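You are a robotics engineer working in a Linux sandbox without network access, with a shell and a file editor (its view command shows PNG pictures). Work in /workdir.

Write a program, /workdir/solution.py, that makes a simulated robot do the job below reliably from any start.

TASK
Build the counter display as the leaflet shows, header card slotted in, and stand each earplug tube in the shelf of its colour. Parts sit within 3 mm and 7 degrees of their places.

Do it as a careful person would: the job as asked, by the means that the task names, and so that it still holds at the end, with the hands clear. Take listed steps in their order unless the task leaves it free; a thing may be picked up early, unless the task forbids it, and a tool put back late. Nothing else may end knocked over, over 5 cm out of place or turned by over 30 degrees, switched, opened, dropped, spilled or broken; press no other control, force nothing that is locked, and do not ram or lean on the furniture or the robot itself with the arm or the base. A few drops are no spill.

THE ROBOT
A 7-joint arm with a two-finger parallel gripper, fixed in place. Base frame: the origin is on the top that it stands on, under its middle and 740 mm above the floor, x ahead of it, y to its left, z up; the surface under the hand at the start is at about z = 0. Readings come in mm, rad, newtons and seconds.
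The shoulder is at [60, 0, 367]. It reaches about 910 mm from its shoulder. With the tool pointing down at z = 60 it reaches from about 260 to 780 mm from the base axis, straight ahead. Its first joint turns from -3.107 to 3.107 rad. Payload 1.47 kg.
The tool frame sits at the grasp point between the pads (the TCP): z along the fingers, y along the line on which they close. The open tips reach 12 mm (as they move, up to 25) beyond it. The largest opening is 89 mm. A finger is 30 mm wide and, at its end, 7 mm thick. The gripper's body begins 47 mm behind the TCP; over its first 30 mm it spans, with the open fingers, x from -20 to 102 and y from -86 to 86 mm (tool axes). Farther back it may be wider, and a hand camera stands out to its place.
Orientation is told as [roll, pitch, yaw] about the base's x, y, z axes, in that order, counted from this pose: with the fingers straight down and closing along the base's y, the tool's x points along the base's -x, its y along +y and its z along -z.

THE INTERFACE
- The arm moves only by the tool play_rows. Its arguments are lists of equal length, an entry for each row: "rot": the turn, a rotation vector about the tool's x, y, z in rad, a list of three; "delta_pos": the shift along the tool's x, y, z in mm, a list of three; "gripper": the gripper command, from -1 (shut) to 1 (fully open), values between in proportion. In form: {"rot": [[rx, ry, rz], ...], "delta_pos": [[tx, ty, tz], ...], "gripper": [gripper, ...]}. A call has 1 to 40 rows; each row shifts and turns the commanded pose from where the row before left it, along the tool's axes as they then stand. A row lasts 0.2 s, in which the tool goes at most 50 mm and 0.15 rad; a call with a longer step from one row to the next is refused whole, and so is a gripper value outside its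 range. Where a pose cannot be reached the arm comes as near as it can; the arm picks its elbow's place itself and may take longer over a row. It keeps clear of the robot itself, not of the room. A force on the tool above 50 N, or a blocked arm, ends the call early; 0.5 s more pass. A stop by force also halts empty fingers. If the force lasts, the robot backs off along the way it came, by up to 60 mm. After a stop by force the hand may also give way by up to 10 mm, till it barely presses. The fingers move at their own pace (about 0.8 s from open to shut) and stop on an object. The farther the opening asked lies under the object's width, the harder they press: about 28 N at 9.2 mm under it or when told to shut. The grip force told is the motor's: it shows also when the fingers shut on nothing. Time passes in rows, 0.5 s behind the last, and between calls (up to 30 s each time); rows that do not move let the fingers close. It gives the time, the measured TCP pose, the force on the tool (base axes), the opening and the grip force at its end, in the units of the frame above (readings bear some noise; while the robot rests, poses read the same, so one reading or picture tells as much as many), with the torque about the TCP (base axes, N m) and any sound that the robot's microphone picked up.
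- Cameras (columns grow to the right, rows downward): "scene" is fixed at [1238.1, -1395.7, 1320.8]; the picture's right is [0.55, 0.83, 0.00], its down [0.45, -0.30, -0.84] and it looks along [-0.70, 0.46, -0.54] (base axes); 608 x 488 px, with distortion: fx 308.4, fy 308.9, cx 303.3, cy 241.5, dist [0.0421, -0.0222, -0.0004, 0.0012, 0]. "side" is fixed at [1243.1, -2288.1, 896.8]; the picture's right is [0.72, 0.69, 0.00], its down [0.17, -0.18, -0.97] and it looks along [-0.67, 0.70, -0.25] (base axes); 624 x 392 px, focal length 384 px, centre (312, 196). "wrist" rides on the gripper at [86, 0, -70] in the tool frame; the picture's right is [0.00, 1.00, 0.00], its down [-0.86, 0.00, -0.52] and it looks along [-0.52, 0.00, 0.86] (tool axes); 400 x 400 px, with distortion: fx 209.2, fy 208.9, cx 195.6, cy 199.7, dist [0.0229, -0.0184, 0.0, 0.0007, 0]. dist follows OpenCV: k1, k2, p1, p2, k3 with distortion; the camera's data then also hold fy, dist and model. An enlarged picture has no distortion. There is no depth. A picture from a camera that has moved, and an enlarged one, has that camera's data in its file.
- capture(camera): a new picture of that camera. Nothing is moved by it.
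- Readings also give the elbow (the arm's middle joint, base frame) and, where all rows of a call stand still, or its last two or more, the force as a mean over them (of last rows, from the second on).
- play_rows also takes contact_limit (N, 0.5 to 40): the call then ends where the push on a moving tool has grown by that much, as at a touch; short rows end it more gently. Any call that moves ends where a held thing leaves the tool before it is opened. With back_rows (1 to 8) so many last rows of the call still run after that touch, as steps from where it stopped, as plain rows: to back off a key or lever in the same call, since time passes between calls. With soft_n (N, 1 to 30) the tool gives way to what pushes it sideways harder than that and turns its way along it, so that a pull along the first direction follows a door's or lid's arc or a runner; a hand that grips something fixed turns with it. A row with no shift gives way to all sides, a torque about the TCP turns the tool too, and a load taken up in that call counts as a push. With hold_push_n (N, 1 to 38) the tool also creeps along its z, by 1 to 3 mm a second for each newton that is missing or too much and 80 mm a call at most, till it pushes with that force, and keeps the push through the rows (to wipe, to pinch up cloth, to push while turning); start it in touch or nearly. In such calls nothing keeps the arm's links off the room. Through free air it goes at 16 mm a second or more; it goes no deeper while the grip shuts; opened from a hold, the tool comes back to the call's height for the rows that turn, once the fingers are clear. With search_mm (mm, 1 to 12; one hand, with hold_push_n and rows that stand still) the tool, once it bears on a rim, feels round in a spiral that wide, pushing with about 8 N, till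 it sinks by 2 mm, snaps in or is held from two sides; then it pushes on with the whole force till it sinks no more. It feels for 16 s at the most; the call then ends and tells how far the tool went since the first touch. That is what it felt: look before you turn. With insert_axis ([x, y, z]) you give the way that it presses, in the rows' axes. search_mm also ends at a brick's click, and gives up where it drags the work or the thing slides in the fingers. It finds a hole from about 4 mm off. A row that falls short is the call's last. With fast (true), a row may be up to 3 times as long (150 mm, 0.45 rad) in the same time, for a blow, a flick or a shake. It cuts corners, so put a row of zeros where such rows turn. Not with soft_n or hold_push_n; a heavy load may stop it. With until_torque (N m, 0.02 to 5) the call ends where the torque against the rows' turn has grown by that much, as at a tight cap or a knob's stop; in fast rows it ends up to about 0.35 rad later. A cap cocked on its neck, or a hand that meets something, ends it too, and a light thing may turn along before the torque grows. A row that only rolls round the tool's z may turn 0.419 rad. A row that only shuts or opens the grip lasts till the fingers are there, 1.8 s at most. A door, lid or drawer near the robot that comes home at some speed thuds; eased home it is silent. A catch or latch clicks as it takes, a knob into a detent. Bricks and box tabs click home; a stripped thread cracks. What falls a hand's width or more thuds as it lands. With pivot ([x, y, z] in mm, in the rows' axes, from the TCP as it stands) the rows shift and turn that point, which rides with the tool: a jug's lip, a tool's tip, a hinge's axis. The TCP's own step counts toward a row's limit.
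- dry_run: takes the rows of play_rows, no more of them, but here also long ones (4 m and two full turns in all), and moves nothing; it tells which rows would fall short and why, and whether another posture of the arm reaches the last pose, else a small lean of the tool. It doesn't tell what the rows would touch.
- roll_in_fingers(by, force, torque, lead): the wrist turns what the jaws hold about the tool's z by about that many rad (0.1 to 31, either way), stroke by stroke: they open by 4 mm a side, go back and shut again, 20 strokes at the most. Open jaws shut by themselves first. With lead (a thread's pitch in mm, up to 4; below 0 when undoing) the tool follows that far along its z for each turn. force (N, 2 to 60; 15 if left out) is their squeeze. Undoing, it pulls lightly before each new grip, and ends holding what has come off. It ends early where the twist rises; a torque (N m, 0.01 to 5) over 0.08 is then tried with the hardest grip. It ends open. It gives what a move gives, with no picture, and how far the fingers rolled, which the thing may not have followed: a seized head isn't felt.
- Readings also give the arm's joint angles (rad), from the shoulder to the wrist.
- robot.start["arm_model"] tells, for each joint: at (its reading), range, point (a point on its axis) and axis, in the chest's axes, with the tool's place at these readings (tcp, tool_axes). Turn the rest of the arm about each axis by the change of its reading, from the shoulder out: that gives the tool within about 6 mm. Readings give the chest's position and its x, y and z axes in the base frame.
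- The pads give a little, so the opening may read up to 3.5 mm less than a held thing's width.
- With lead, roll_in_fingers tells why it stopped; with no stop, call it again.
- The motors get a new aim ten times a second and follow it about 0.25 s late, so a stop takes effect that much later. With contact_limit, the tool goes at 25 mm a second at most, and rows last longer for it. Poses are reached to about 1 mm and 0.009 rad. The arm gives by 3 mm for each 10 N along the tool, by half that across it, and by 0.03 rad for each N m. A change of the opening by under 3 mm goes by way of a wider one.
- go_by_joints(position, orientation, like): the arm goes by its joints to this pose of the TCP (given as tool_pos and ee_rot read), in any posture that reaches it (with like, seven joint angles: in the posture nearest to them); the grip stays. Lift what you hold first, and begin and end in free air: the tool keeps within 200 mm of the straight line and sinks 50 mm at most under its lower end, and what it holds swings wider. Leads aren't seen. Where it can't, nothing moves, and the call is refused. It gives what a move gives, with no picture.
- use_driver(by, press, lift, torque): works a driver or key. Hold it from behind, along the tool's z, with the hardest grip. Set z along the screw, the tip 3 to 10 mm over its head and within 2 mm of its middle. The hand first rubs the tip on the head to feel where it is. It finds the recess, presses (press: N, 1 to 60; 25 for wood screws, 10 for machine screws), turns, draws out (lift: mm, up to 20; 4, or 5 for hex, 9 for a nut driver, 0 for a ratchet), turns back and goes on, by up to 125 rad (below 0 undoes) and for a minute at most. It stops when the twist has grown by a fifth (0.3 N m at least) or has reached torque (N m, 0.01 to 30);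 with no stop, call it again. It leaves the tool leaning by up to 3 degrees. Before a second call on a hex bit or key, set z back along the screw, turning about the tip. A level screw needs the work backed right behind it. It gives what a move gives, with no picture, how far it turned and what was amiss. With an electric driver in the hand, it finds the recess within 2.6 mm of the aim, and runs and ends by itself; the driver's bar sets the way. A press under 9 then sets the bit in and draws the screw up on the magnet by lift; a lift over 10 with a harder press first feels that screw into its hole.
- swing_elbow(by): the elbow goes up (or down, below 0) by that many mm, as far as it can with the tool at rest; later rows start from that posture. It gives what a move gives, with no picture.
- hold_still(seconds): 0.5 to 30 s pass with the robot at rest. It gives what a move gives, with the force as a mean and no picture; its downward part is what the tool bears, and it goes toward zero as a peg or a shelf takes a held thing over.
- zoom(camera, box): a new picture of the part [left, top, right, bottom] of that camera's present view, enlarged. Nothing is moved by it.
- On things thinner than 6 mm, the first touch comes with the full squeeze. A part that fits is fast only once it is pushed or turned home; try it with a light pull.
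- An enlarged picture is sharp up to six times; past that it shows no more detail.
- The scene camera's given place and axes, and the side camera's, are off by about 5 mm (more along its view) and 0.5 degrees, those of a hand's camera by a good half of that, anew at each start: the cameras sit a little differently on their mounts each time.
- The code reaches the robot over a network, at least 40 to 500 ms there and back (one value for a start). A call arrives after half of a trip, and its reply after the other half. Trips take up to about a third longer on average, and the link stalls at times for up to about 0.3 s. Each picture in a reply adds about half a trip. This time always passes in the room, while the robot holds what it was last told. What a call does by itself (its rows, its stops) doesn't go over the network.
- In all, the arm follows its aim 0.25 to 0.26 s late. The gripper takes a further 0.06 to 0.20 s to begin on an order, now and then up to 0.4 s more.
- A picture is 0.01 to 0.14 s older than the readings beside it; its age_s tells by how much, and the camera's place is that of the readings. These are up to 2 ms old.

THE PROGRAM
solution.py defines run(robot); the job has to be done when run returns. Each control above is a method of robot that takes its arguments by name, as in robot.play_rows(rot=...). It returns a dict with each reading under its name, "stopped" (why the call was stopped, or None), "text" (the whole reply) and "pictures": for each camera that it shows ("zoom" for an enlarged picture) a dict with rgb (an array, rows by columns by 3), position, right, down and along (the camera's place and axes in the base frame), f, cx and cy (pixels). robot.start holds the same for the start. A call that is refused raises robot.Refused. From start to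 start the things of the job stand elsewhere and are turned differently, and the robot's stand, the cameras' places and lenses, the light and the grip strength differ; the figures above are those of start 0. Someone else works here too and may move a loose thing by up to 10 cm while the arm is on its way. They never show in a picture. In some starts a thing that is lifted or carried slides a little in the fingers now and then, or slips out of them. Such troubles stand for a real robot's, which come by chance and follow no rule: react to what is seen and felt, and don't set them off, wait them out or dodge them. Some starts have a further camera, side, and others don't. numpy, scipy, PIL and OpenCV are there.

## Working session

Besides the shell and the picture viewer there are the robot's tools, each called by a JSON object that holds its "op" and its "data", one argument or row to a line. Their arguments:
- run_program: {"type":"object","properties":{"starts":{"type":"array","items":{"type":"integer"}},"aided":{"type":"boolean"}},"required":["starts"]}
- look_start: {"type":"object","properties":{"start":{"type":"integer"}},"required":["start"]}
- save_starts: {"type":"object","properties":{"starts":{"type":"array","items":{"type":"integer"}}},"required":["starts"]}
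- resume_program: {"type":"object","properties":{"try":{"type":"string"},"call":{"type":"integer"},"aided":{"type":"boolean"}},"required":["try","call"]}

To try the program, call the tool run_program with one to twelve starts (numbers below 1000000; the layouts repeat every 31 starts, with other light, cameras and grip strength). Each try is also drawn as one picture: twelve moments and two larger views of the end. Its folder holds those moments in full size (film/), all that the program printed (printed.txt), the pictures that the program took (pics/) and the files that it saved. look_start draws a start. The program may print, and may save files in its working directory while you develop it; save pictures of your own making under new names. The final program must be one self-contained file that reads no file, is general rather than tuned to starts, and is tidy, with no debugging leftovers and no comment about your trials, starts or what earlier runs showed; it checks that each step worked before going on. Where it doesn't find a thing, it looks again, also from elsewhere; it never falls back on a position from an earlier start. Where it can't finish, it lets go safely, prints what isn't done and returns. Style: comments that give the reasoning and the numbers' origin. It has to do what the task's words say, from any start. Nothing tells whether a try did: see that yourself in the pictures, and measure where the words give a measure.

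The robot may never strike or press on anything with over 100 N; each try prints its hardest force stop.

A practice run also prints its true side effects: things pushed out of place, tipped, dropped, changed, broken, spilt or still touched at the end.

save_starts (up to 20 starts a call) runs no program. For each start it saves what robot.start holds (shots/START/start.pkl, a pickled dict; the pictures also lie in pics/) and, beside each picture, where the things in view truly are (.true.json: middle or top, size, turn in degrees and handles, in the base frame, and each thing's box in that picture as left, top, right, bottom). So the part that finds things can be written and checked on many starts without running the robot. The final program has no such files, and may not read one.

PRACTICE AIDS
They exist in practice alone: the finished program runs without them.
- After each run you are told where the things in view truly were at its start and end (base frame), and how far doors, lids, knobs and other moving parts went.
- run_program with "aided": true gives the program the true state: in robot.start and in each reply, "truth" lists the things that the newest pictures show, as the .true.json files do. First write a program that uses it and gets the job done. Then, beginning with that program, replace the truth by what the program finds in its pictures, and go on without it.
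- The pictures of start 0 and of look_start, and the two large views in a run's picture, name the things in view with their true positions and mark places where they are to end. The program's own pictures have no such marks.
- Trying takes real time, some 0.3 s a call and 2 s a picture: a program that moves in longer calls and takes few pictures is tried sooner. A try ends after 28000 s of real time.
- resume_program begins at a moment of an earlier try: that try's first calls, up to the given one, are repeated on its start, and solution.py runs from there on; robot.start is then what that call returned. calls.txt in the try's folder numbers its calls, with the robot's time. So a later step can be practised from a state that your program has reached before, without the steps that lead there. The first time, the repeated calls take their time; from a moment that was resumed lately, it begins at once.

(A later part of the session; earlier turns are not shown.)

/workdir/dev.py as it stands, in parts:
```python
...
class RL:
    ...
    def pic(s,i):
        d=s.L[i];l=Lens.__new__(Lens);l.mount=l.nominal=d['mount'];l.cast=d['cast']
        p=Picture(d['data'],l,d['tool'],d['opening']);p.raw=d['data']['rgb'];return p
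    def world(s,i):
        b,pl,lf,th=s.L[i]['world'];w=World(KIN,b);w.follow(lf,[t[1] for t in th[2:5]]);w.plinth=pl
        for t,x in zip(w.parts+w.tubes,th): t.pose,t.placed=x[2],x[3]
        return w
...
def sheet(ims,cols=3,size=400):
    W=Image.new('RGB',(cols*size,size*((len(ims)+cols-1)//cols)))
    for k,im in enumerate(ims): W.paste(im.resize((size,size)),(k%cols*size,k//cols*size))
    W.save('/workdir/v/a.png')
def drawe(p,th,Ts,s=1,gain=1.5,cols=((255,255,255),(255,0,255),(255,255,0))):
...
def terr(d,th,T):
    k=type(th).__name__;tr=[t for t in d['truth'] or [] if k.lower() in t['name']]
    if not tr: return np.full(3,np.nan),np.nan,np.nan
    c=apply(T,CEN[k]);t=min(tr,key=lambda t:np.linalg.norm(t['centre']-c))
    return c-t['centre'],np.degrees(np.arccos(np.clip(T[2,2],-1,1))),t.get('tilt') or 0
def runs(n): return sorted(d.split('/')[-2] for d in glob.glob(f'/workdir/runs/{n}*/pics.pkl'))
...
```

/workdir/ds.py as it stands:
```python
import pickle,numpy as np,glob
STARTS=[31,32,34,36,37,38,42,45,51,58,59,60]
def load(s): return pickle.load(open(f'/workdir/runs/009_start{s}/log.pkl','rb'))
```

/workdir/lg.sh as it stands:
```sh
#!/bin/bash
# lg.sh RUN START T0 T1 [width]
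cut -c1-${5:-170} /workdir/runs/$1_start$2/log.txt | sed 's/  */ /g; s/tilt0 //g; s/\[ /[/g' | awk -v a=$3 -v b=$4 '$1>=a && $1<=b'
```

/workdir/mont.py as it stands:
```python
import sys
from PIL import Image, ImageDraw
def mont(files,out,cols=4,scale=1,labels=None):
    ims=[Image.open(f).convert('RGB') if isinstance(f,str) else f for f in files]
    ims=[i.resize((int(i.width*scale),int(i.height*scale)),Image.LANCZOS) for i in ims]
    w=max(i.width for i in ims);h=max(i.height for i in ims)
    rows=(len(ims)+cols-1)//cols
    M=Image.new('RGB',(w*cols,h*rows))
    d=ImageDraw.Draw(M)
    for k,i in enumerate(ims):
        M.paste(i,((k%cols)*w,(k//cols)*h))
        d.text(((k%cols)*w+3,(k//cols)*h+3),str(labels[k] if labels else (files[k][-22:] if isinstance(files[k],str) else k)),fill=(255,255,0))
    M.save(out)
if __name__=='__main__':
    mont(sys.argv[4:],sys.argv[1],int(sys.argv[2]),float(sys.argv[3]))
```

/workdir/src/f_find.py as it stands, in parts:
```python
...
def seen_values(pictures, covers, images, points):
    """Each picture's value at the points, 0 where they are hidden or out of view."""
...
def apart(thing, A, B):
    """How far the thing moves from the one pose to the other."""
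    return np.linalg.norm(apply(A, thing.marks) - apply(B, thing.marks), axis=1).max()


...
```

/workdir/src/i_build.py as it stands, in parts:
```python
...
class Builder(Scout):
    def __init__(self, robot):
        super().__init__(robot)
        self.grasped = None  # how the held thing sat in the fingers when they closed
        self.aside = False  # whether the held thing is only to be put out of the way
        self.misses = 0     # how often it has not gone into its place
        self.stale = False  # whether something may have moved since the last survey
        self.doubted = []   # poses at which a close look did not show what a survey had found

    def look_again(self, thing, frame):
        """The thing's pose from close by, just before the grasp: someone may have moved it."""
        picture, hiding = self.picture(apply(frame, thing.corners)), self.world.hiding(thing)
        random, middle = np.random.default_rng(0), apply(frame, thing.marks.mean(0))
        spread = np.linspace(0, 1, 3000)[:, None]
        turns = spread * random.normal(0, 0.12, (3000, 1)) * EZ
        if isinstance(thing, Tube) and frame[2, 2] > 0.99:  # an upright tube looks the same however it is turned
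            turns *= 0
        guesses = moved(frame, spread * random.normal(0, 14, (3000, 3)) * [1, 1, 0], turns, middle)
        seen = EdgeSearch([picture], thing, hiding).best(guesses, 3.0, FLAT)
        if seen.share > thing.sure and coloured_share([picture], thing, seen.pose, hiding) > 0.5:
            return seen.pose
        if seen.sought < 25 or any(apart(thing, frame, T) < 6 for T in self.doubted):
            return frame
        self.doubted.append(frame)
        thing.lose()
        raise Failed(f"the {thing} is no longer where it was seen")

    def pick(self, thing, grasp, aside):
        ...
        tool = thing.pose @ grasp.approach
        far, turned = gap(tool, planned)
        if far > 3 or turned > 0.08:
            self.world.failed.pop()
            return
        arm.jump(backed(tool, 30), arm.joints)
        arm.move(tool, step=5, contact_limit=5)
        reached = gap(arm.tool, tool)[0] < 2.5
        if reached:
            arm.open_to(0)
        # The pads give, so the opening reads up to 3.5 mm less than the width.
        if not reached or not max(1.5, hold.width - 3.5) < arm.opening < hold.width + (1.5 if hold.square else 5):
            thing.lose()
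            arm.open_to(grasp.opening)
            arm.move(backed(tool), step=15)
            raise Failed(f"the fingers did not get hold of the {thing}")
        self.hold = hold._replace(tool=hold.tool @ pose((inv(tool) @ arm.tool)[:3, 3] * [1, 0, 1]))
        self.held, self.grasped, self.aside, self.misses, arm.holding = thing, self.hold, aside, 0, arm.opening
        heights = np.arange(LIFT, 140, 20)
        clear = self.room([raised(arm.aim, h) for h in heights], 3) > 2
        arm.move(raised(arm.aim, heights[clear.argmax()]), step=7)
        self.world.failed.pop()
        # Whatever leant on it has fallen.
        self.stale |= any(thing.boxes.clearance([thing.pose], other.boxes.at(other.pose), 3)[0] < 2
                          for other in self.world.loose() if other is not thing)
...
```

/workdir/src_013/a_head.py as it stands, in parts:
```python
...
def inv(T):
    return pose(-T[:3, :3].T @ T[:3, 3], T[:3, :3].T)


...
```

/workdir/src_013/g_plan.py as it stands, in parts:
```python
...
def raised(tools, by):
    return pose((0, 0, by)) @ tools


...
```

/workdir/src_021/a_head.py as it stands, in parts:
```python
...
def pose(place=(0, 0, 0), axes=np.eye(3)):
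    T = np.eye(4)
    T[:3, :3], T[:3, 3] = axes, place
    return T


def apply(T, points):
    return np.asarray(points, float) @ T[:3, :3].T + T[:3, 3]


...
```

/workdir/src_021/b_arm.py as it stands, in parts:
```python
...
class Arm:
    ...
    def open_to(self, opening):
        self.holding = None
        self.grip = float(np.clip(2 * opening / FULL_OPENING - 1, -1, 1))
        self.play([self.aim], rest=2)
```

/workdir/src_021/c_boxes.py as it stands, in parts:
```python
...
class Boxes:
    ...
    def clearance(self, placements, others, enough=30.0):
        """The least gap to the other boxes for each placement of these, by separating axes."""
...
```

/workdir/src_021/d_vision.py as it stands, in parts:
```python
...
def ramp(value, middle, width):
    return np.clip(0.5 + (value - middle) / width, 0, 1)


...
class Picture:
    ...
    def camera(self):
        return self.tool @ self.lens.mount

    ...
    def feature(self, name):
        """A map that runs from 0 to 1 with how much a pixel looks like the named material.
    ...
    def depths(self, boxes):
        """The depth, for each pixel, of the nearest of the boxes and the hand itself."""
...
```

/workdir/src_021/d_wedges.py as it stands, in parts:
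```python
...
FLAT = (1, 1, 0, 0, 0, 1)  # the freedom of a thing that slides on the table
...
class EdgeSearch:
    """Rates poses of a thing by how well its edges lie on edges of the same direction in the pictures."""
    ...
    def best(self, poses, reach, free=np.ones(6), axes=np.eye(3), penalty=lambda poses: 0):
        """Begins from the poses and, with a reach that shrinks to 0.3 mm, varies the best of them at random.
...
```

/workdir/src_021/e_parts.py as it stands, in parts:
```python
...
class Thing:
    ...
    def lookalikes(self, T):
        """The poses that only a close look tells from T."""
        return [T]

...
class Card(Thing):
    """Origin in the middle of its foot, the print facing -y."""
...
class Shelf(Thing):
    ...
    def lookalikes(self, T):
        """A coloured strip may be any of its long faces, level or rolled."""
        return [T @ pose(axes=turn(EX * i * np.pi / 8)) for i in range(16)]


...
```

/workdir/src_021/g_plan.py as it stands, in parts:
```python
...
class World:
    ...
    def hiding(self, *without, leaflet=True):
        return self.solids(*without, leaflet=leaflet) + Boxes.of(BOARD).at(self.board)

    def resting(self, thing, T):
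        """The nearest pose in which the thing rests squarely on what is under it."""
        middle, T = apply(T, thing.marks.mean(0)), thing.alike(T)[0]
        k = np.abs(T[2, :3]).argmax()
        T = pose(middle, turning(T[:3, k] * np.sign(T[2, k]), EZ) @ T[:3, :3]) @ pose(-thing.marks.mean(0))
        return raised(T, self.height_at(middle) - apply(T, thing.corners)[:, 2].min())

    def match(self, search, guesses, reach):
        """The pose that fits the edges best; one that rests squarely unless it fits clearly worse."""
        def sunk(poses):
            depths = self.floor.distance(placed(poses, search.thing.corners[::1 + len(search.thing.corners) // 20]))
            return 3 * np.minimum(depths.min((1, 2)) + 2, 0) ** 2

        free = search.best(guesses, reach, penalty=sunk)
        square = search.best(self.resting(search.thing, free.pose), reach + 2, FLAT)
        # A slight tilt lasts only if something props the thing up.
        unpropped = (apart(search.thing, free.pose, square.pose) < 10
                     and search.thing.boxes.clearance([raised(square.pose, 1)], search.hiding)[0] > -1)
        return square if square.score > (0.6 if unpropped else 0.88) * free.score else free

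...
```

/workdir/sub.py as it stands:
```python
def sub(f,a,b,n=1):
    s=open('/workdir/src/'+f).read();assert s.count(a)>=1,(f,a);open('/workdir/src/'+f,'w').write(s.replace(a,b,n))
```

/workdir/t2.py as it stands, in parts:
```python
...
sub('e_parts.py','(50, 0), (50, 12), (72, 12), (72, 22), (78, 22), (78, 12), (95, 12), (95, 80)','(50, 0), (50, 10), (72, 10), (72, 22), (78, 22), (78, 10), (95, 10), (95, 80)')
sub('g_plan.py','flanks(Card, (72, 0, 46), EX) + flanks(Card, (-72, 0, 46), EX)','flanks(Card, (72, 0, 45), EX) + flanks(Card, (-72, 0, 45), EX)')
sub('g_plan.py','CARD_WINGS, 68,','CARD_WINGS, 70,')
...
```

View /workdir/v/a.png

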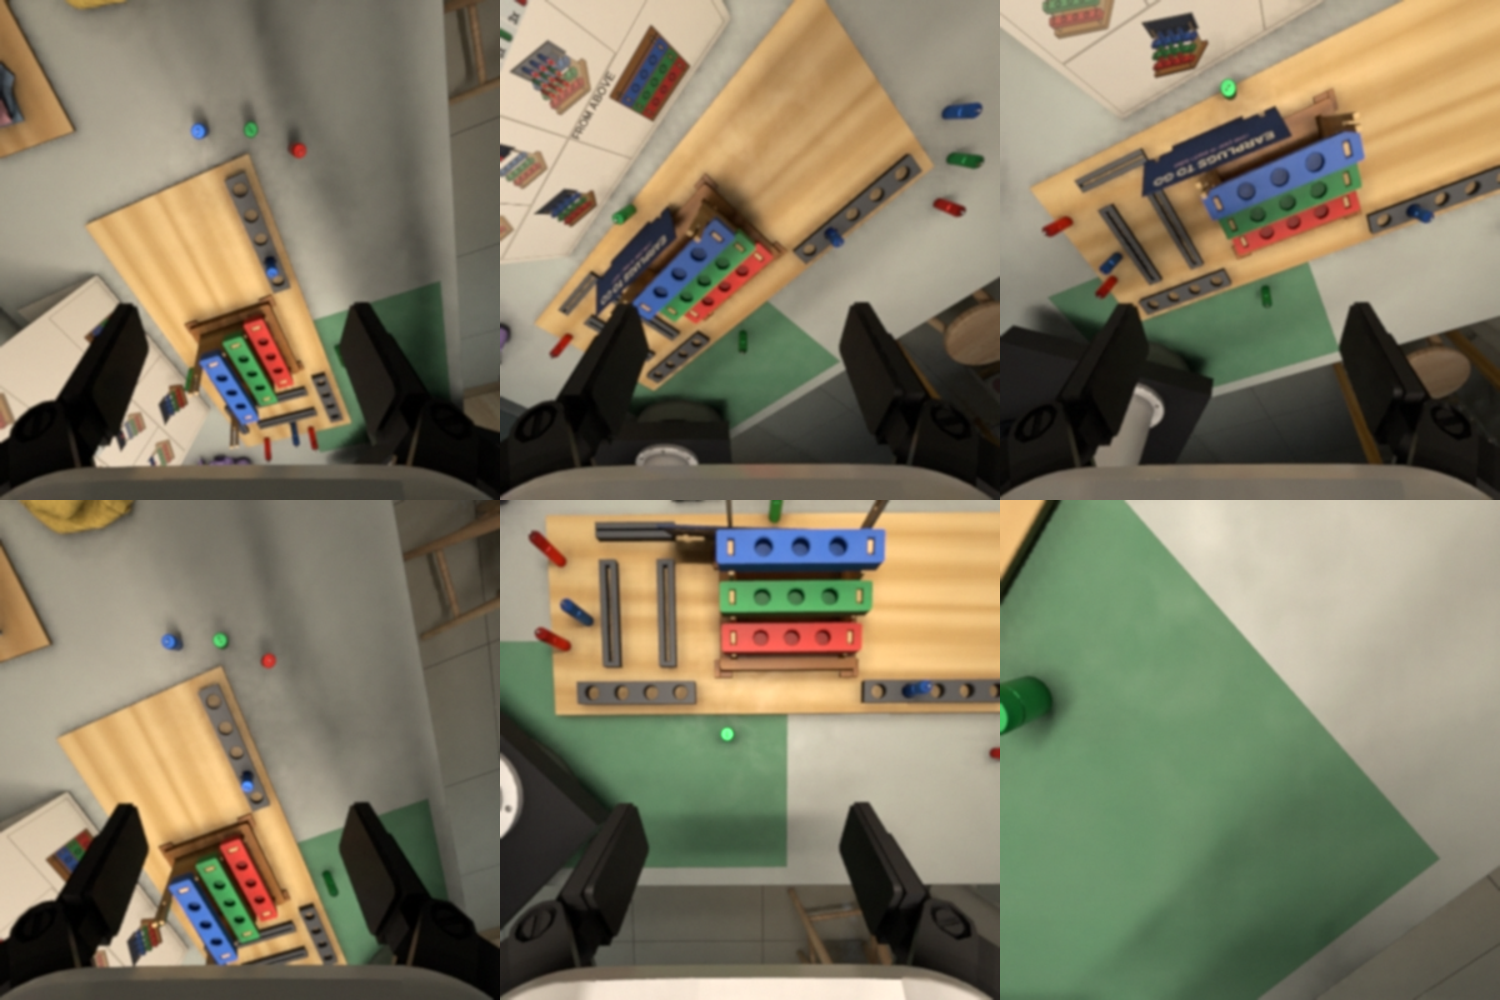

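```bash
cd /workdir && cat plates.py; ./lg.sh 022 161 215 560 210 | grep -v "plausible.*False" | cut -c1-200 | head -40
```

```text
from dev import *
# offline: the first survey after each drop of a plate in logged runs
def surveys(R):
    out=[];cur=[]
    for i,d in enumerate(R.L):
        if d['tag']=='survey': cur.append(i)
        elif cur: out.append(cur);cur=[]
        if len(cur)==8: out.append(cur);cur=[]
    return out
def case(run,R,S):
    w=R.world(S[0]);plates=w.sides+[w.card]
    lost=[p for p in plates if p.pose is None]
    return w,plates,lost
def lastpose(R,i,k):
    # in hand at the time of the drop: the hand's pose is not logged, so the grasp place serves
    for j in range(i,-1,-1):
        x=R.L[j]['world'];
        if x and x[3] and x[3][k][2] is not None: return x[3][k][2]
        if not x or not x[3]: break
    w=R.world(i);return (w.holders(w.sides[0])+[None]*3+w.holders(w.card))[k]
if __name__=='__main__':
  for n in sys.argv[1:]:
    for run in runs(n):
        R=RL(run);done=set()
        for S in surveys(R):
            w,plates,lost=case(run,R,S)
            key=tuple(w.parts.index(p) for p in lost)
            if not lost or (5 in key) in done: continue
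            done.add(5 in key)
            for p in lost: p.last=lastpose(R,S[0],w.parts.index(p))
            P=[R.pic(i) for i in S];s=Scout.__new__(Scout);s.world=w;s.surveys=1
            tr=dict(truth=[t for i in S for t in R.L[i]['truth'] or []])
            for p in plates:
                if p.pose is not None and not p.placed:
                    f=EdgeSearch(P,p,w.hiding(p)).best(p.pose,2.5,FLAT)
                    st=still_there(P,p,w.hiding(p));print(run,'  still',p,st,f'{f.share:.2f} {apart(p,f.pose,p.pose):.1f}',terr(tr,p,p.pose))
                    if not st: p.lose();lost.append(p)
            for p in lost:
                t0=time.time();p.pose=s.find_plate(p,P)
                print(run,S[0],p,f'{time.time()-t0:.0f}s',None if p.pose is None else terr(tr,p,p.pose),flush=True)
            pickle.dump([p.pose for p in plates],open(f'v/pl_{run}_{S[0]}.pkl','wb'))
 226 again #24 0.48/542 [-0.7 -0. 0. ] [err [-0.1 0.5 -0.5] tilt 0/0]
 233 picked 34.0
 233 PUT red shelf final [0.3 -47.6 47.6] yaw0 tool [1. -47.6 68. ] tilt0v yaw0 
 239 inhand #25 0.49/399 used [0. 0. 0.] 0.0 op 34.0 [err [0.3 0.5 -0.7] tilt 0/0]
 243 home -1.4 [0.8 0.9 -1.4]
 253 sits red shelf True #27 0.46/793 0.7 [err [-0.1 -0.6 0.6] tilt 0/0] plinth [0. -0.8 0.1]
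 253 PICK green shelf [11.7 147.2 14.8] tilt31 yaw-180 tool [11.7 141. 36.6] tilt4v yaw0 cost 12.2 open 58 askew call 143
 276 again #28 0.56/697 [0.5 0.1 0. ] [err [0.3 -0. -0.2] tilt 31/31]
 284 !!!! Trying again: the fingers did not get hold of the green shelf.
 340 close green shelf #39 0.38/2115 [10.4 149. 16.7] tilt79 yaw-180 [err [-0.8 3.3 -0.3] tilt 79/90]
 340 LOCATE 8 green shelf [10.4 149. 16.7] tilt79 yaw-180; blue shelf [312.3 -37.6 18.5] yaw176; blue tube [354.5 22.3 23.5] yaw-50; blue tube [288. -164.6 23.5] yaw-176; blue tube
 340 PICK green shelf [10.4 149. 16.7] tilt79 yaw-180 tool [6.7 143. 48.1] tilt14v yaw178 cost 14.5 open 28 call 196
 377 !!!! Trying again: the green shelf is no longer where it was seen.
 398 REFUSED go_by_joints it found no way ther [-2.18, -1.0, -0.08, 2.99, 0.54, 1.35, -2.0] [-1.6, -0.68, -0.04, 2.74, 0.39, 1.22, -1.96] [57. -203. 279.] [126. -249. 297.]
 398 REFUSED go_by_joints it found no way ther [-2.18, -1.0, -0.08, 2.99, 0.54, 1.35, -2.0] [-1.56, -0.72, -0.04, 2.76, 0.32, 1.2, -1.69] [57. -203. 279.] [121. -246. 295.]
 398 REFUSED go_by_joints it found no way ther [-2.18, -1.0, -0.08, 2.99, 0.54, 1.35, -2.0] [-1.54, -0.67, -0.04, 2.71, 0.32, 1.19, -1.68] [57. -203. 279.] [124. -258. 299.]
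 398 REFUSED go_by_joints it found no way ther [-2.18, -1.0, -0.08, 2.99, 0.54, 1.35, -2.0] [-1.51, -0.68, -0.04, 2.73, 0.31, 1.16, -1.44] [57. -203. 279.] [131. -256. 297.]
 398 REFUSED go_by_joints it found no way ther [-2.18, -1.0, -0.08, 2.99, 0.54, 1.35, -2.0] [-1.48, -0.61, -0.04, 2.64, 0.25, 1.23, -1.38] [57. -203. 279.] [129. -262. 308.]
 437 close green shelf #51 0.37/2115 [10.3 149.1 15.9] tilt78 yaw0 [err [-0.9 3.4 -1.1] tilt 78/90]
 437 LOCATE 8 green shelf [10.3 149.1 15.9] tilt78 yaw0; blue shelf [312.3 -37.6 18.5] yaw176; blue tube [354.5 22.3 23.5] yaw-50; blue tube [288. -164.6 23.5] yaw-176; blue tube [-
 437 PICK green shelf [10.3 149.1 15.9] tilt78 yaw0 tool [6.4 142.5 47.1] tilt15v yaw-2 cost 14.5 open 28 call 245
 471 !!!! Trying again: the green shelf is no longer where it was seen.
 532 close green shelf #63 0.38/2115 [11.5 149. 16.6] tilt79 yaw-180 [err [0.3 3.3 -0.4] tilt 79/90]
 532 LOCATE 8 green shelf [11.5 149. 16.6] tilt79 yaw-180; blue shelf [312.3 -37.6 18.5] yaw176; blue tube [354.5 22.3 23.5] yaw-50; blue tube [288. -164.6 23.5] yaw-176; blue tube
 532 PICK green shelf [11.5 149. 16.6] tilt79 yaw-180 tool [-18.3 143.2 46.2] tilt11v yaw0 cost 15.1 open 28 call 292
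```

```bash
cd /workdir && cat > t.py <<'E'
from dev import *
# colour of the card's inside points and of the mat
import collections
for run in runs('022')+runs('021')[:6]:
    R=RL(run)
    if len(R.L)<16: continue
    i0=next(i for i,d in enumerate(R.L) if d['world'] and d['world'][3])
    w=R.world(i0);V=[]
    for i in range(3,i0):
        p=R.pic(i);p.lens.cast=R.L[i0]['cast'];p.lens.mount=R.L[i0]['mount']
        ch=np.dstack([p.chroma-p.lens.cast,p.light-np.median(p.light),np.ones(p.light.shape)])
        v=seen_values([p],[p.depths(w.hiding(w.card))],[ch],apply(w.card.pose,Card.inside))[0]
        eye=apply(inv(w.card.pose),p.camera[:3,3]);
        if abs(eye[1])>90: V+=[(*x,np.sign(eye[1])) for x in v if x[3]>0]
    V=np.array(V);print(run,*[ (np.percentile(V[V[:,4]==s][:,:3],[15,50,85],axis=0).T.round(2).tolist() if (V[:,4]==s).any() else None) for s in (-1,)])
R=RL('022_start145');p=R.pic(80);print((p.chroma-p.lens.cast)[250,150],(p.chroma-p.lens.cast)[330,280])
E
python3 t.py
```

```text
022_start145 [[-0.07, -0.04, 0.04], [0.15, 0.31, 0.36], [-1.41, -1.3, -0.91]]
022_start150 [[-0.09, -0.04, 0.05], [0.13, 0.28, 0.32], [-1.44, -1.24, -0.76]]
022_start151 [[-0.08, -0.03, 0.05], [0.19, 0.3, 0.37], [-1.37, -1.27, -1.0]]
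022_start153 [[-0.06, -0.02, 0.05], [0.24, 0.33, 0.37], [-1.47, -1.22, -0.92]]
022_start156 [[-0.1, -0.04, 0.03], [0.23, 0.34, 0.4], [-1.54, -1.33, -1.1]]
022_start161 [[-0.08, -0.03, 0.05], [0.22, 0.33, 0.39], [-1.5, -1.32, -1.1]]
022_start162 [[-0.06, -0.01, 0.05], [0.09, 0.28, 0.32], [-1.42, -1.25, -0.73]]
022_start173 [[-0.06, -0.01, 0.05], [0.24, 0.32, 0.37], [-1.45, -1.3, -1.07]]
022_start174 [[-0.03, 0.03, 0.11], [0.19, 0.3, 0.37], [-1.5, -1.38, -1.25]]
022_start175 [[-0.06, -0.02, 0.05], [0.19, 0.3, 0.36], [-1.49, -1.33, -1.07]]
021_start127 [[-0.07, -0.03, 0.06], [0.22, 0.32, 0.37], [-1.41, -1.29, -0.89]]
021_start129 [[-0.07, -0.02, 0.03], [0.19, 0.28, 0.32], [-1.53, -1.31, -0.91]]
021_start130 None
021_start131 [[-0.12, -0.06, 0.01], [0.18, 0.3, 0.35], [-1.37, -1.26, -1.01]]
021_start135 [[-0.07, -0.03, 0.01], [0.18, 0.28, 0.33], [-1.41, -1.26, -0.68]]
[-0.29 -0.17] [-0.34 -0.21]
```

```bash
cd /workdir && cat > t.py <<'E'
from dev import *
R=RL('022_start161')
w=R.world(40);th=w.shelves[1];T=th.pose
ims=[drawe(R.pic(i),th,[T],2,1.3) for i in (37,38,39,40)]
tr=[t for t in R.L[39]['truth'] if 'shelf' in t['name']];print([(t['centre'],t.get('tilt')) for t in tr])
P=[R.pic(i) for i in (37,38,39)];s=EdgeSearch(P,th,w.hiding(th))
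for G in th.lookalikes(T):
    f=s.best(G,5.0);q=s.best(w.resting(th,f.pose),7,FLAT)
    print(f'{f.score:.0f} {f.share:.2f}',terr(R.L[39],th,f.pose),f'| {q.score:.0f} {q.share:.2f}',terr(R.L[39],th,q.pose))
sheet(ims,2,650)
E
python3 t.py | sed 's/np.float64//g; s/array//g' | cut -c1-200 | sed -E 's/([0-9]\.[0-9]{2})[0-9]+/\1/g'
```

```text
[([232.0, -321.0, 47.0], 0), ([426.0, -331.0, 17.0], 90), ([241.0, -632.0, 19.0], 0)]
640 0.38 (([ 3.17,  0.44, -0.89]), (79.13), 90) | 459 0.39 (([0.02, 0.22, 0.  ]), (89.99), 90)
640 0.38 (([ 3.2 ,  0.2 , -0.78]), (79.16), 90) | 460 0.39 (([0.04, 0.32, 0.  ]), (90.00), 90)
511 0.32 (([ 3.31,  1.8 , -1.01]), (79.10), 90) | 458 0.39 (([0.02, 0.29, 0.  ]), (90.0), 90)
259 0.24 (([8.57, 0.64, 7.3 ]), (173.07), 90) | 59 0.12 (([11.61, -2.61, -9.5 ]), (180.0), 90)
260 0.24 (([8.55, 0.59, 7.03]), (172.61), 90) | 60 0.12 (([ 11.49, -11.95,  -9.5 ]), (179.99), 90)
258 0.24 (([8.52, 0.62, 6.99]), (172.43), 90) | 59 0.12 (([ 11.42, -12.04,  -9.5 ]), (180.0), 90)
524 0.38 (([ 3.2 ,  0.26, -0.33]), (100.79), 90) | 461 0.37 (([-0.01,  0.29,  0.  ]), (90.00), 90)
540 0.39 (([ 3.05,  0.43, -1.42]), (100.58), 90) | 462 0.37 (([-0.04,  0.17,  0.  ]), (90.0), 90)
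564 0.41 (([ 3.1 ,  0.05, -1.18]), (100.64), 90) | 462 0.37 (([0.01, 0.19, 0.  ]), (90.0), 90)
553 0.40 (([ 2.97, -0.04, -1.51]), (100.72), 90) | 462 0.37 (([-0.07,  0.25,  0.  ]), (90.00), 90)
532 0.39 (([ 3.24,  0.66, -1.3 ]), (100.70), 90) | 463 0.37 (([-0.03,  0.2 ,  0.  ]), (90.0), 90)
208 0.17 (([ 0.55,  1.28, -2.13]), (44.09), 90) | 97 0.13 (([-6.21,  5.89, -9.5 ]), (0.0), 90)
228 0.18 (([8.59, 0.66, 6.79]), (7.82), 90) | 18 0.09 (([11.55, -0.03, -9.5 ]), (0.0), 90)
246 0.19 (([-3.45,  0.97, -3.06]), (53.63), 90) | 459 0.39 (([-0.  ,  0.19,  0.  ]), (90.00), 90)
591 0.36 (([2.99, 0.05, 0.83]), (79.10), 90) | 459 0.39 (([0.  , 0.26, 0.  ]), (90.0), 90)
633 0.38 (([ 3.3 ,  0.17, -0.51]), (79.29), 90) | 455 0.38 (([0.01, 0.54, 0.  ]), (90.0), 90)
```

View /workdir/v/a.png

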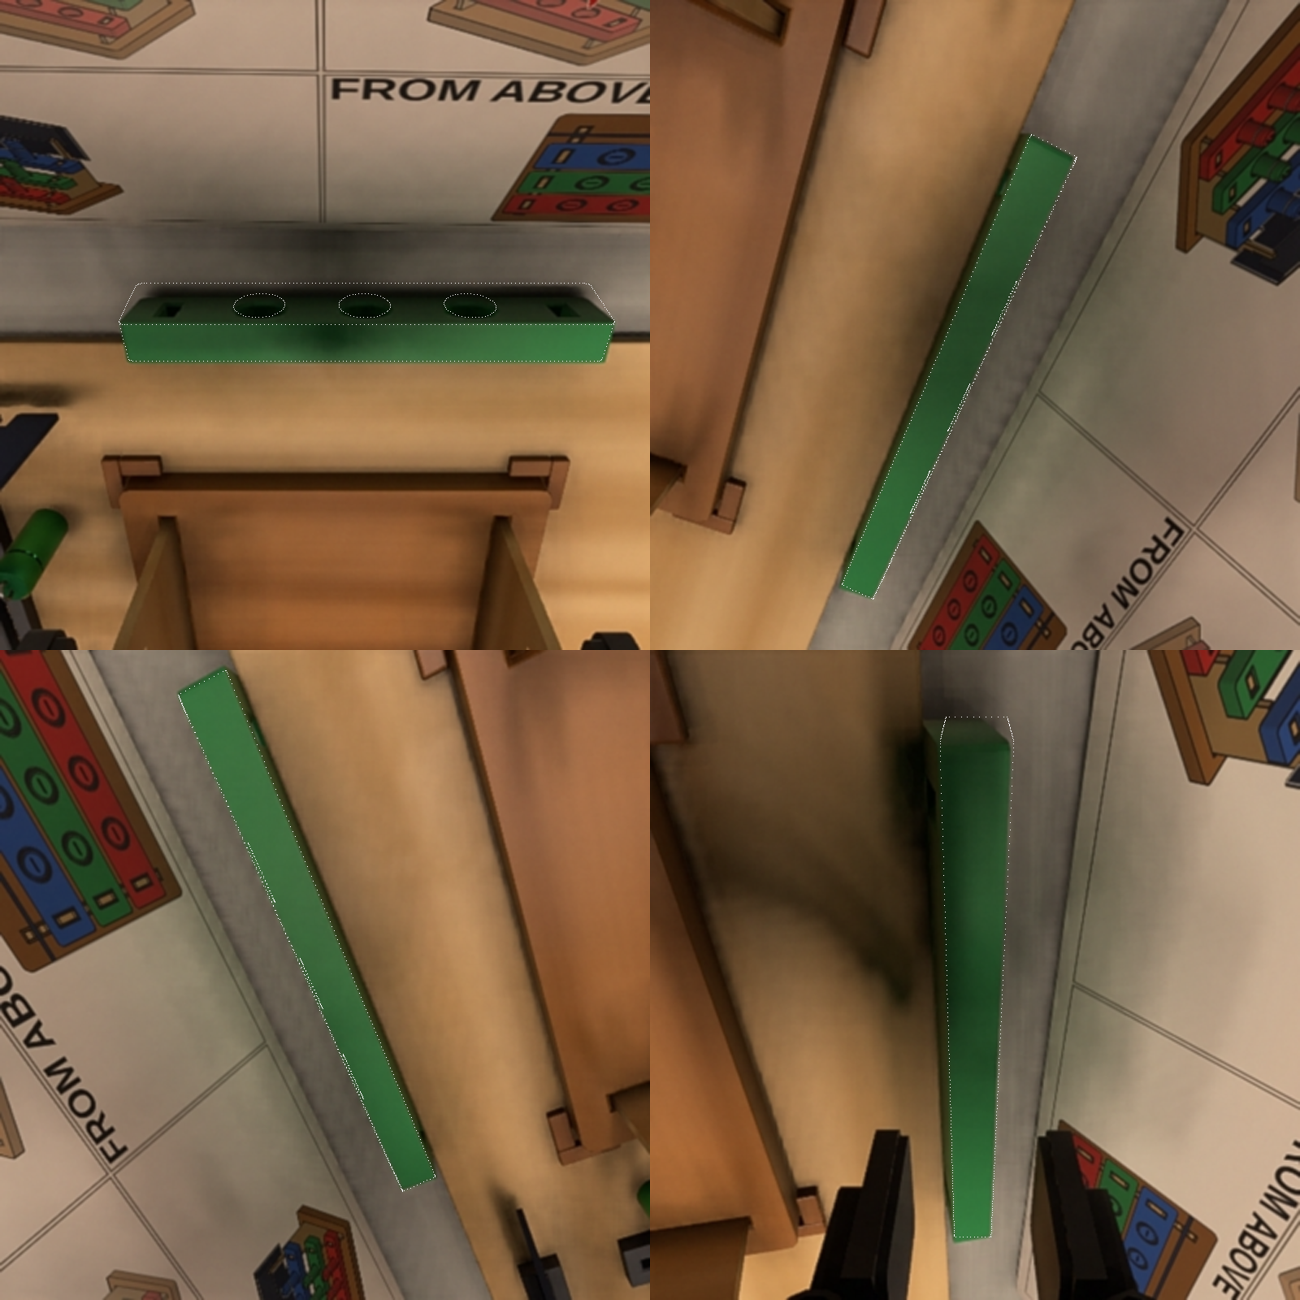

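```bash
cd /workdir && cat > t.py <<'E'
from sub import sub
sub('g_plan.py','''        unpropped = (apart(search.thing, free.pose, square.pose) < 10
                     and search.thing.boxes.clearance([raised(square.pose, 1)], search.hiding)[0] > -1)
''','''        unpropped = apart(search.thing, free.pose, square.pose) < 10 and (
            square.share > free.share or search.thing.boxes.clearance([raised(square.pose, 1)], search.hiding)[0] > -2)
''')
sub('i_build.py','''        if seen.sought < 25 or any(apart(thing, frame, T) < 6 for T in self.doubted):
            return frame
        self.doubted.append(frame)
''','''        if seen.sought < 25 or any(np.linalg.norm(middle - point) < 6 for point in self.doubted):
            return frame
        self.doubted.append(middle)
''')
sub('i_build.py','''# poses at which a close look''','''# points at which a close look''')
sub('i_build.py','''        if reached:
            arm.open_to(0)
''','''        if reached:  # the tips go down as they close: from a wide hold they would press on the table if they met nothing
            arm.open_to(hold.width - 15 if hold.width > 45 else 0)
''')
sub('i_build.py','''        self.hold = hold._replace(tool=hold.tool @ pose(''','''        arm.grip = -1.0
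        self.hold = hold._replace(tool=hold.tool @ pose(''')
E
python3 t.py; cat > t.py <<'E'
from dev import *
for run in runs('017')+runs('018'):
    R=RL(run);seen=set()
    for i,d in enumerate(R.L):
        if not (d['world'] and d['world'][3]) or d['held'] is not None or not d['truth']: continue
        w=R.world(i);c=w.card
        if c.pose is None or c.pose[2,2]>.99 or np.linalg.norm(terr(d,c,c.pose)[0])>5: continue
        p=R.pic(i)
        ch=np.dstack([p.chroma-p.lens.cast,p.light-np.median(p.light),np.ones(p.light.shape)])
        v=seen_values([p],[p.depths(w.hiding(w.card))],[ch],apply(w.card.pose,Card.inside))[0];v=v[v[:,3]>0]
        eye=apply(inv(c.pose),p.camera[:3,3])
        key=(np.sign(eye[1]),round(c.pose[2,2],1),d['tag'][-6:],i//3)
        if len(v)>10 and abs(eye[1])>60 and key not in seen: seen.add(key);print(run[2:],i,int(eye[1]),np.median(v[:,:3],0))
E
python3 t.py | paste - - | head -40
```

```text
7_start64 159 -338 [-0.19  0.45 -0.56]	7_start64 162 -339 [-0.18  0.44 -0.57]
7_start64 176 -249 [-0.13  0.39 -0.87]	7_start64 177 -238 [-0.16  0.41 -0.75]
7_start64 198 -247 [-0.13  0.38 -0.83]	7_start64 209 -247 [-0.13  0.39 -0.82]
7_start64 210 -239 [-0.16  0.41 -0.73]	7_start64 231 -248 [-0.14  0.4  -0.84]
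8_start64 65 249 [-0.1   0.33 -0.52]	8_start64 66 227 [-0.13  0.39 -0.58]
8_start64 68 156 [-0.11  0.37 -0.2 ]	8_start64 80 98 [-0.09  0.37 -1.16]
8_start65 141 244 [-0.11  0.37 -0.58]	8_start65 144 70 [-0.16  0.41  0.32]
8_start65 156 95 [-0.04  0.34 -1.38]	8_start70 84 246 [-0.09  0.32 -0.56]
8_start70 90 161 [-0.1   0.31 -0.08]	8_start70 107 -80 [ 0.01  0.22 -1.25]
8_start70 109 158 [-0.1   0.35 -0.06]	8_start70 111 157 [-0.09  0.33 -0.28]
8_start70 116 157 [-0.1   0.34 -0.17]	8_start70 136 -80 [-0.07  0.28 -1.06]
8_start71 90 -218 [-0.16  0.44 -0.73]	8_start71 101 -220 [-0.16  0.43 -0.73]
8_start71 102 -249 [-0.13  0.4  -0.74]	8_start71 112 -222 [-0.16  0.44 -0.89]
8_start71 114 -195 [-0.18  0.46 -0.87]	8_start71 123 -218 [-0.16  0.44 -0.75]
8_start71 137 -221 [-0.16  0.45 -0.73]	8_start71 138 -248 [-0.13  0.4  -0.73]
8_start71 148 -221 [-0.16  0.42 -0.86]	8_start71 150 -193 [-0.19  0.46 -0.87]
8_start71 159 -219 [-0.16  0.45 -0.73]	8_start71 173 -220 [-0.15  0.44 -0.73]
8_start71 174 -248 [-0.12  0.4  -0.75]	8_start72 120 244 [-0.1   0.33 -0.58]
8_start72 123 162 [-0.13  0.37 -0.55]	8_start72 132 245 [-0.11  0.33 -0.56]
8_start72 138 160 [-0.1   0.32 -0.15]	8_start75 103 256 [-0.09  0.31 -0.41]
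8_start75 105 220 [-0.17  0.44 -0.76]	8_start75 110 503 [-0.11  0.34 -0.25]
8_start75 111 447 [-0.08  0.32 -0.39]	8_start75 114 388 [-0.07  0.29 -0.28]
8_start75 121 372 [-0.15  0.38 -0.55]	8_start75 123 316 [-0.16  0.41 -0.43]
8_start75 137 85 [-0.07  0.35 -1.2 ]	8_start75 142 66 [ 0.01  0.21 -0.86]
8_start75 144 303 [-0.06  0.36 -1.11]	8_start75 147 62 [-0.06  0.33 -0.93]
8_start75 154 85 [-0.04  0.3  -1.08]	8_start75 156 212 [-0.13  0.44 -0.74]
8_start75 161 345 [-0.07  0.37 -0.84]	8_start75 162 107 [-0.02  0.28 -1.52]
8_start75 167 64 [-0.02  0.25 -0.97]	8_start75 168 303 [-0.05  0.35 -1.11]
8_start75 171 62 [-0.07  0.33 -0.91]	8_start75 178 84 [-0.03  0.29 -1.08]
8_start75 180 212 [-0.13  0.42 -0.72]	8_start75 181 254 [-0.14  0.41 -1.03]
8_start77 54 61 [-0.05  0.26 -0.99]	8_start77 55 -68 [ 0.02  0.23 -1.33]
8_start77 64 -172 [-0.06  0.34 -1.11]	8_start77 70 -275 [-0.1   0.37 -1.5 ]
8_start77 71 -275 [-0.06  0.36 -1.49]	8_start77 74 -275 [-0.04  0.36 -1.33]
8_start77 81 -306 [-0.03  0.29 -1.12]	8_start77 84 -164 [-0.06  0.35 -0.96]
8_start77 90 -275 [-0.08  0.35 -1.31]	8_start77 94 -275 [-0.08  0.35 -1.3 ]
8_start77 99 -265 [-0.01  0.2  -1.32]	8_start77 103 -149 [-0.06  0.33 -1.1 ]
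8_start77 108 -284 [-0.06  0.31 -1.27]	8_start77 111 -171 [-0.06  0.34 -1.11]
8_start77 117 -66 [-0.01  0.26 -1.16]	8_start77 123 -265 [-0.03  0.28 -1.29]
8_start77 127 -150 [-0.07  0.34 -1.1 ]	8_start77 135 -172 [-0.09  0.36 -1.12]
8_start77 140 -305 [-0.02  0.29 -1.2 ]	8_start77 141 -65 [ 0.02  0.2  -1.24]
```

```bash
cd /workdir && cat > t.py <<'E'
from dev import *
out=[]
for run in sum((runs(n) for n in ('016','017','018','021','022')),[]):
    R=RL(run)
    if len(R.L)<16: continue
    i0=next(i for i,d in enumerate(R.L) if d['world'] and d['world'][3])
    w=R.world(i0);V=[]
    if w.card.pose is None: continue
    for i in range(3,11):
        p=R.pic(i);p.lens.cast=R.L[i0]['cast'];p.lens.mount=R.L[i0]['mount']
        r,b=np.moveaxis(p.chroma-p.lens.cast,2,0)
        ch=np.dstack([p.feature('navy'),ramp(np.minimum(b-r-.1,b-.08),0,.2),ramp(np.minimum(b-r-.05,b-.05),0,.1),np.ones(p.light.shape)])
        v=seen_values([p],[p.depths(w.hiding(w.card))],[ch],apply(w.card.pose,Card.inside))[0]
        eye=apply(inv(w.card.pose),p.camera[:3,3])
        V+=[(*x,abs(eye[1])/np.linalg.norm(eye)) for x in v if x[3]>0]
    V=np.array(V);g=V[:,4]>.25
    print(run[1:],V[:,:3].mean(0),V[g][:,:3].mean(0) if g.any() else '')
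E
python3 t.py | paste - - | sed 's/_start/ /g'
```

```text
16 104 [0.87 0.7  0.78] [0.97 0.92 0.94]	16 107 [0.85 0.68 0.78] [0.96 0.91 0.95]
16 112 [0.9  0.75 0.83] [1.   0.89 0.94]	16 120 [0.83 0.67 0.8 ] [1.   0.89 0.93]
16 121 [0.85 0.67 0.78] [0.94 0.88 0.91]	16 63 [0.77 0.59 0.7 ] [0.96 0.87 0.9 ]
16 67 [0.84 0.63 0.75] [0.98 0.88 0.94]	16 68 [0.78 0.56 0.66] [0.97 0.86 0.91]
16 80 [0.76 0.54 0.63] [0.96 0.85 0.92]	16 82 [0.83 0.67 0.76] [0.99 0.96 0.98]
17 62 [0.8  0.69 0.81] [0.97 0.92 0.95]	17 64 [0.85 0.64 0.72] [0.92 0.87 0.9 ]
17 65 [0.84 0.65 0.74] [0.98 0.94 0.97]	17 70 [0.76 0.55 0.68] [0.92 0.83 0.89]
17 71 [0.74 0.51 0.6 ] [0.88 0.81 0.85]	17 72 [0.78 0.58 0.7 ] [0.95 0.85 0.91]
17 75 [0.87 0.62 0.69] [0.98 0.88 0.93]	17 77 [0.84 0.64 0.7 ] [0.91 0.84 0.87]
18 62 [0.79 0.67 0.79] [0.98 0.94 0.96]	18 64 [0.87 0.65 0.73] [0.93 0.87 0.89]
18 65 [0.79 0.62 0.74] [0.9  0.83 0.88]	18 70 [0.74 0.54 0.68] [0.93 0.84 0.89]
18 71 [0.71 0.48 0.56] [0.91 0.83 0.86]	18 72 [0.84 0.64 0.75] [0.96 0.87 0.91]
18 75 [0.88 0.64 0.71] [0.96 0.9  0.94]	18 77 [0.87 0.63 0.68] [0.9  0.82 0.86]
21 127 [0.76 0.57 0.69] [0.96 0.88 0.93]	21 129 [0.62 0.43 0.49] [0.93 0.87 0.89]Traceback (most recent call last):
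  File "/workdir/t.py", line 16, in <module>
    V=np.array(V);g=V[:,4]>.25
                    ~^^^^^
IndexError: too many indices for array: array is 1-dimensional, but 2 were indexed
```

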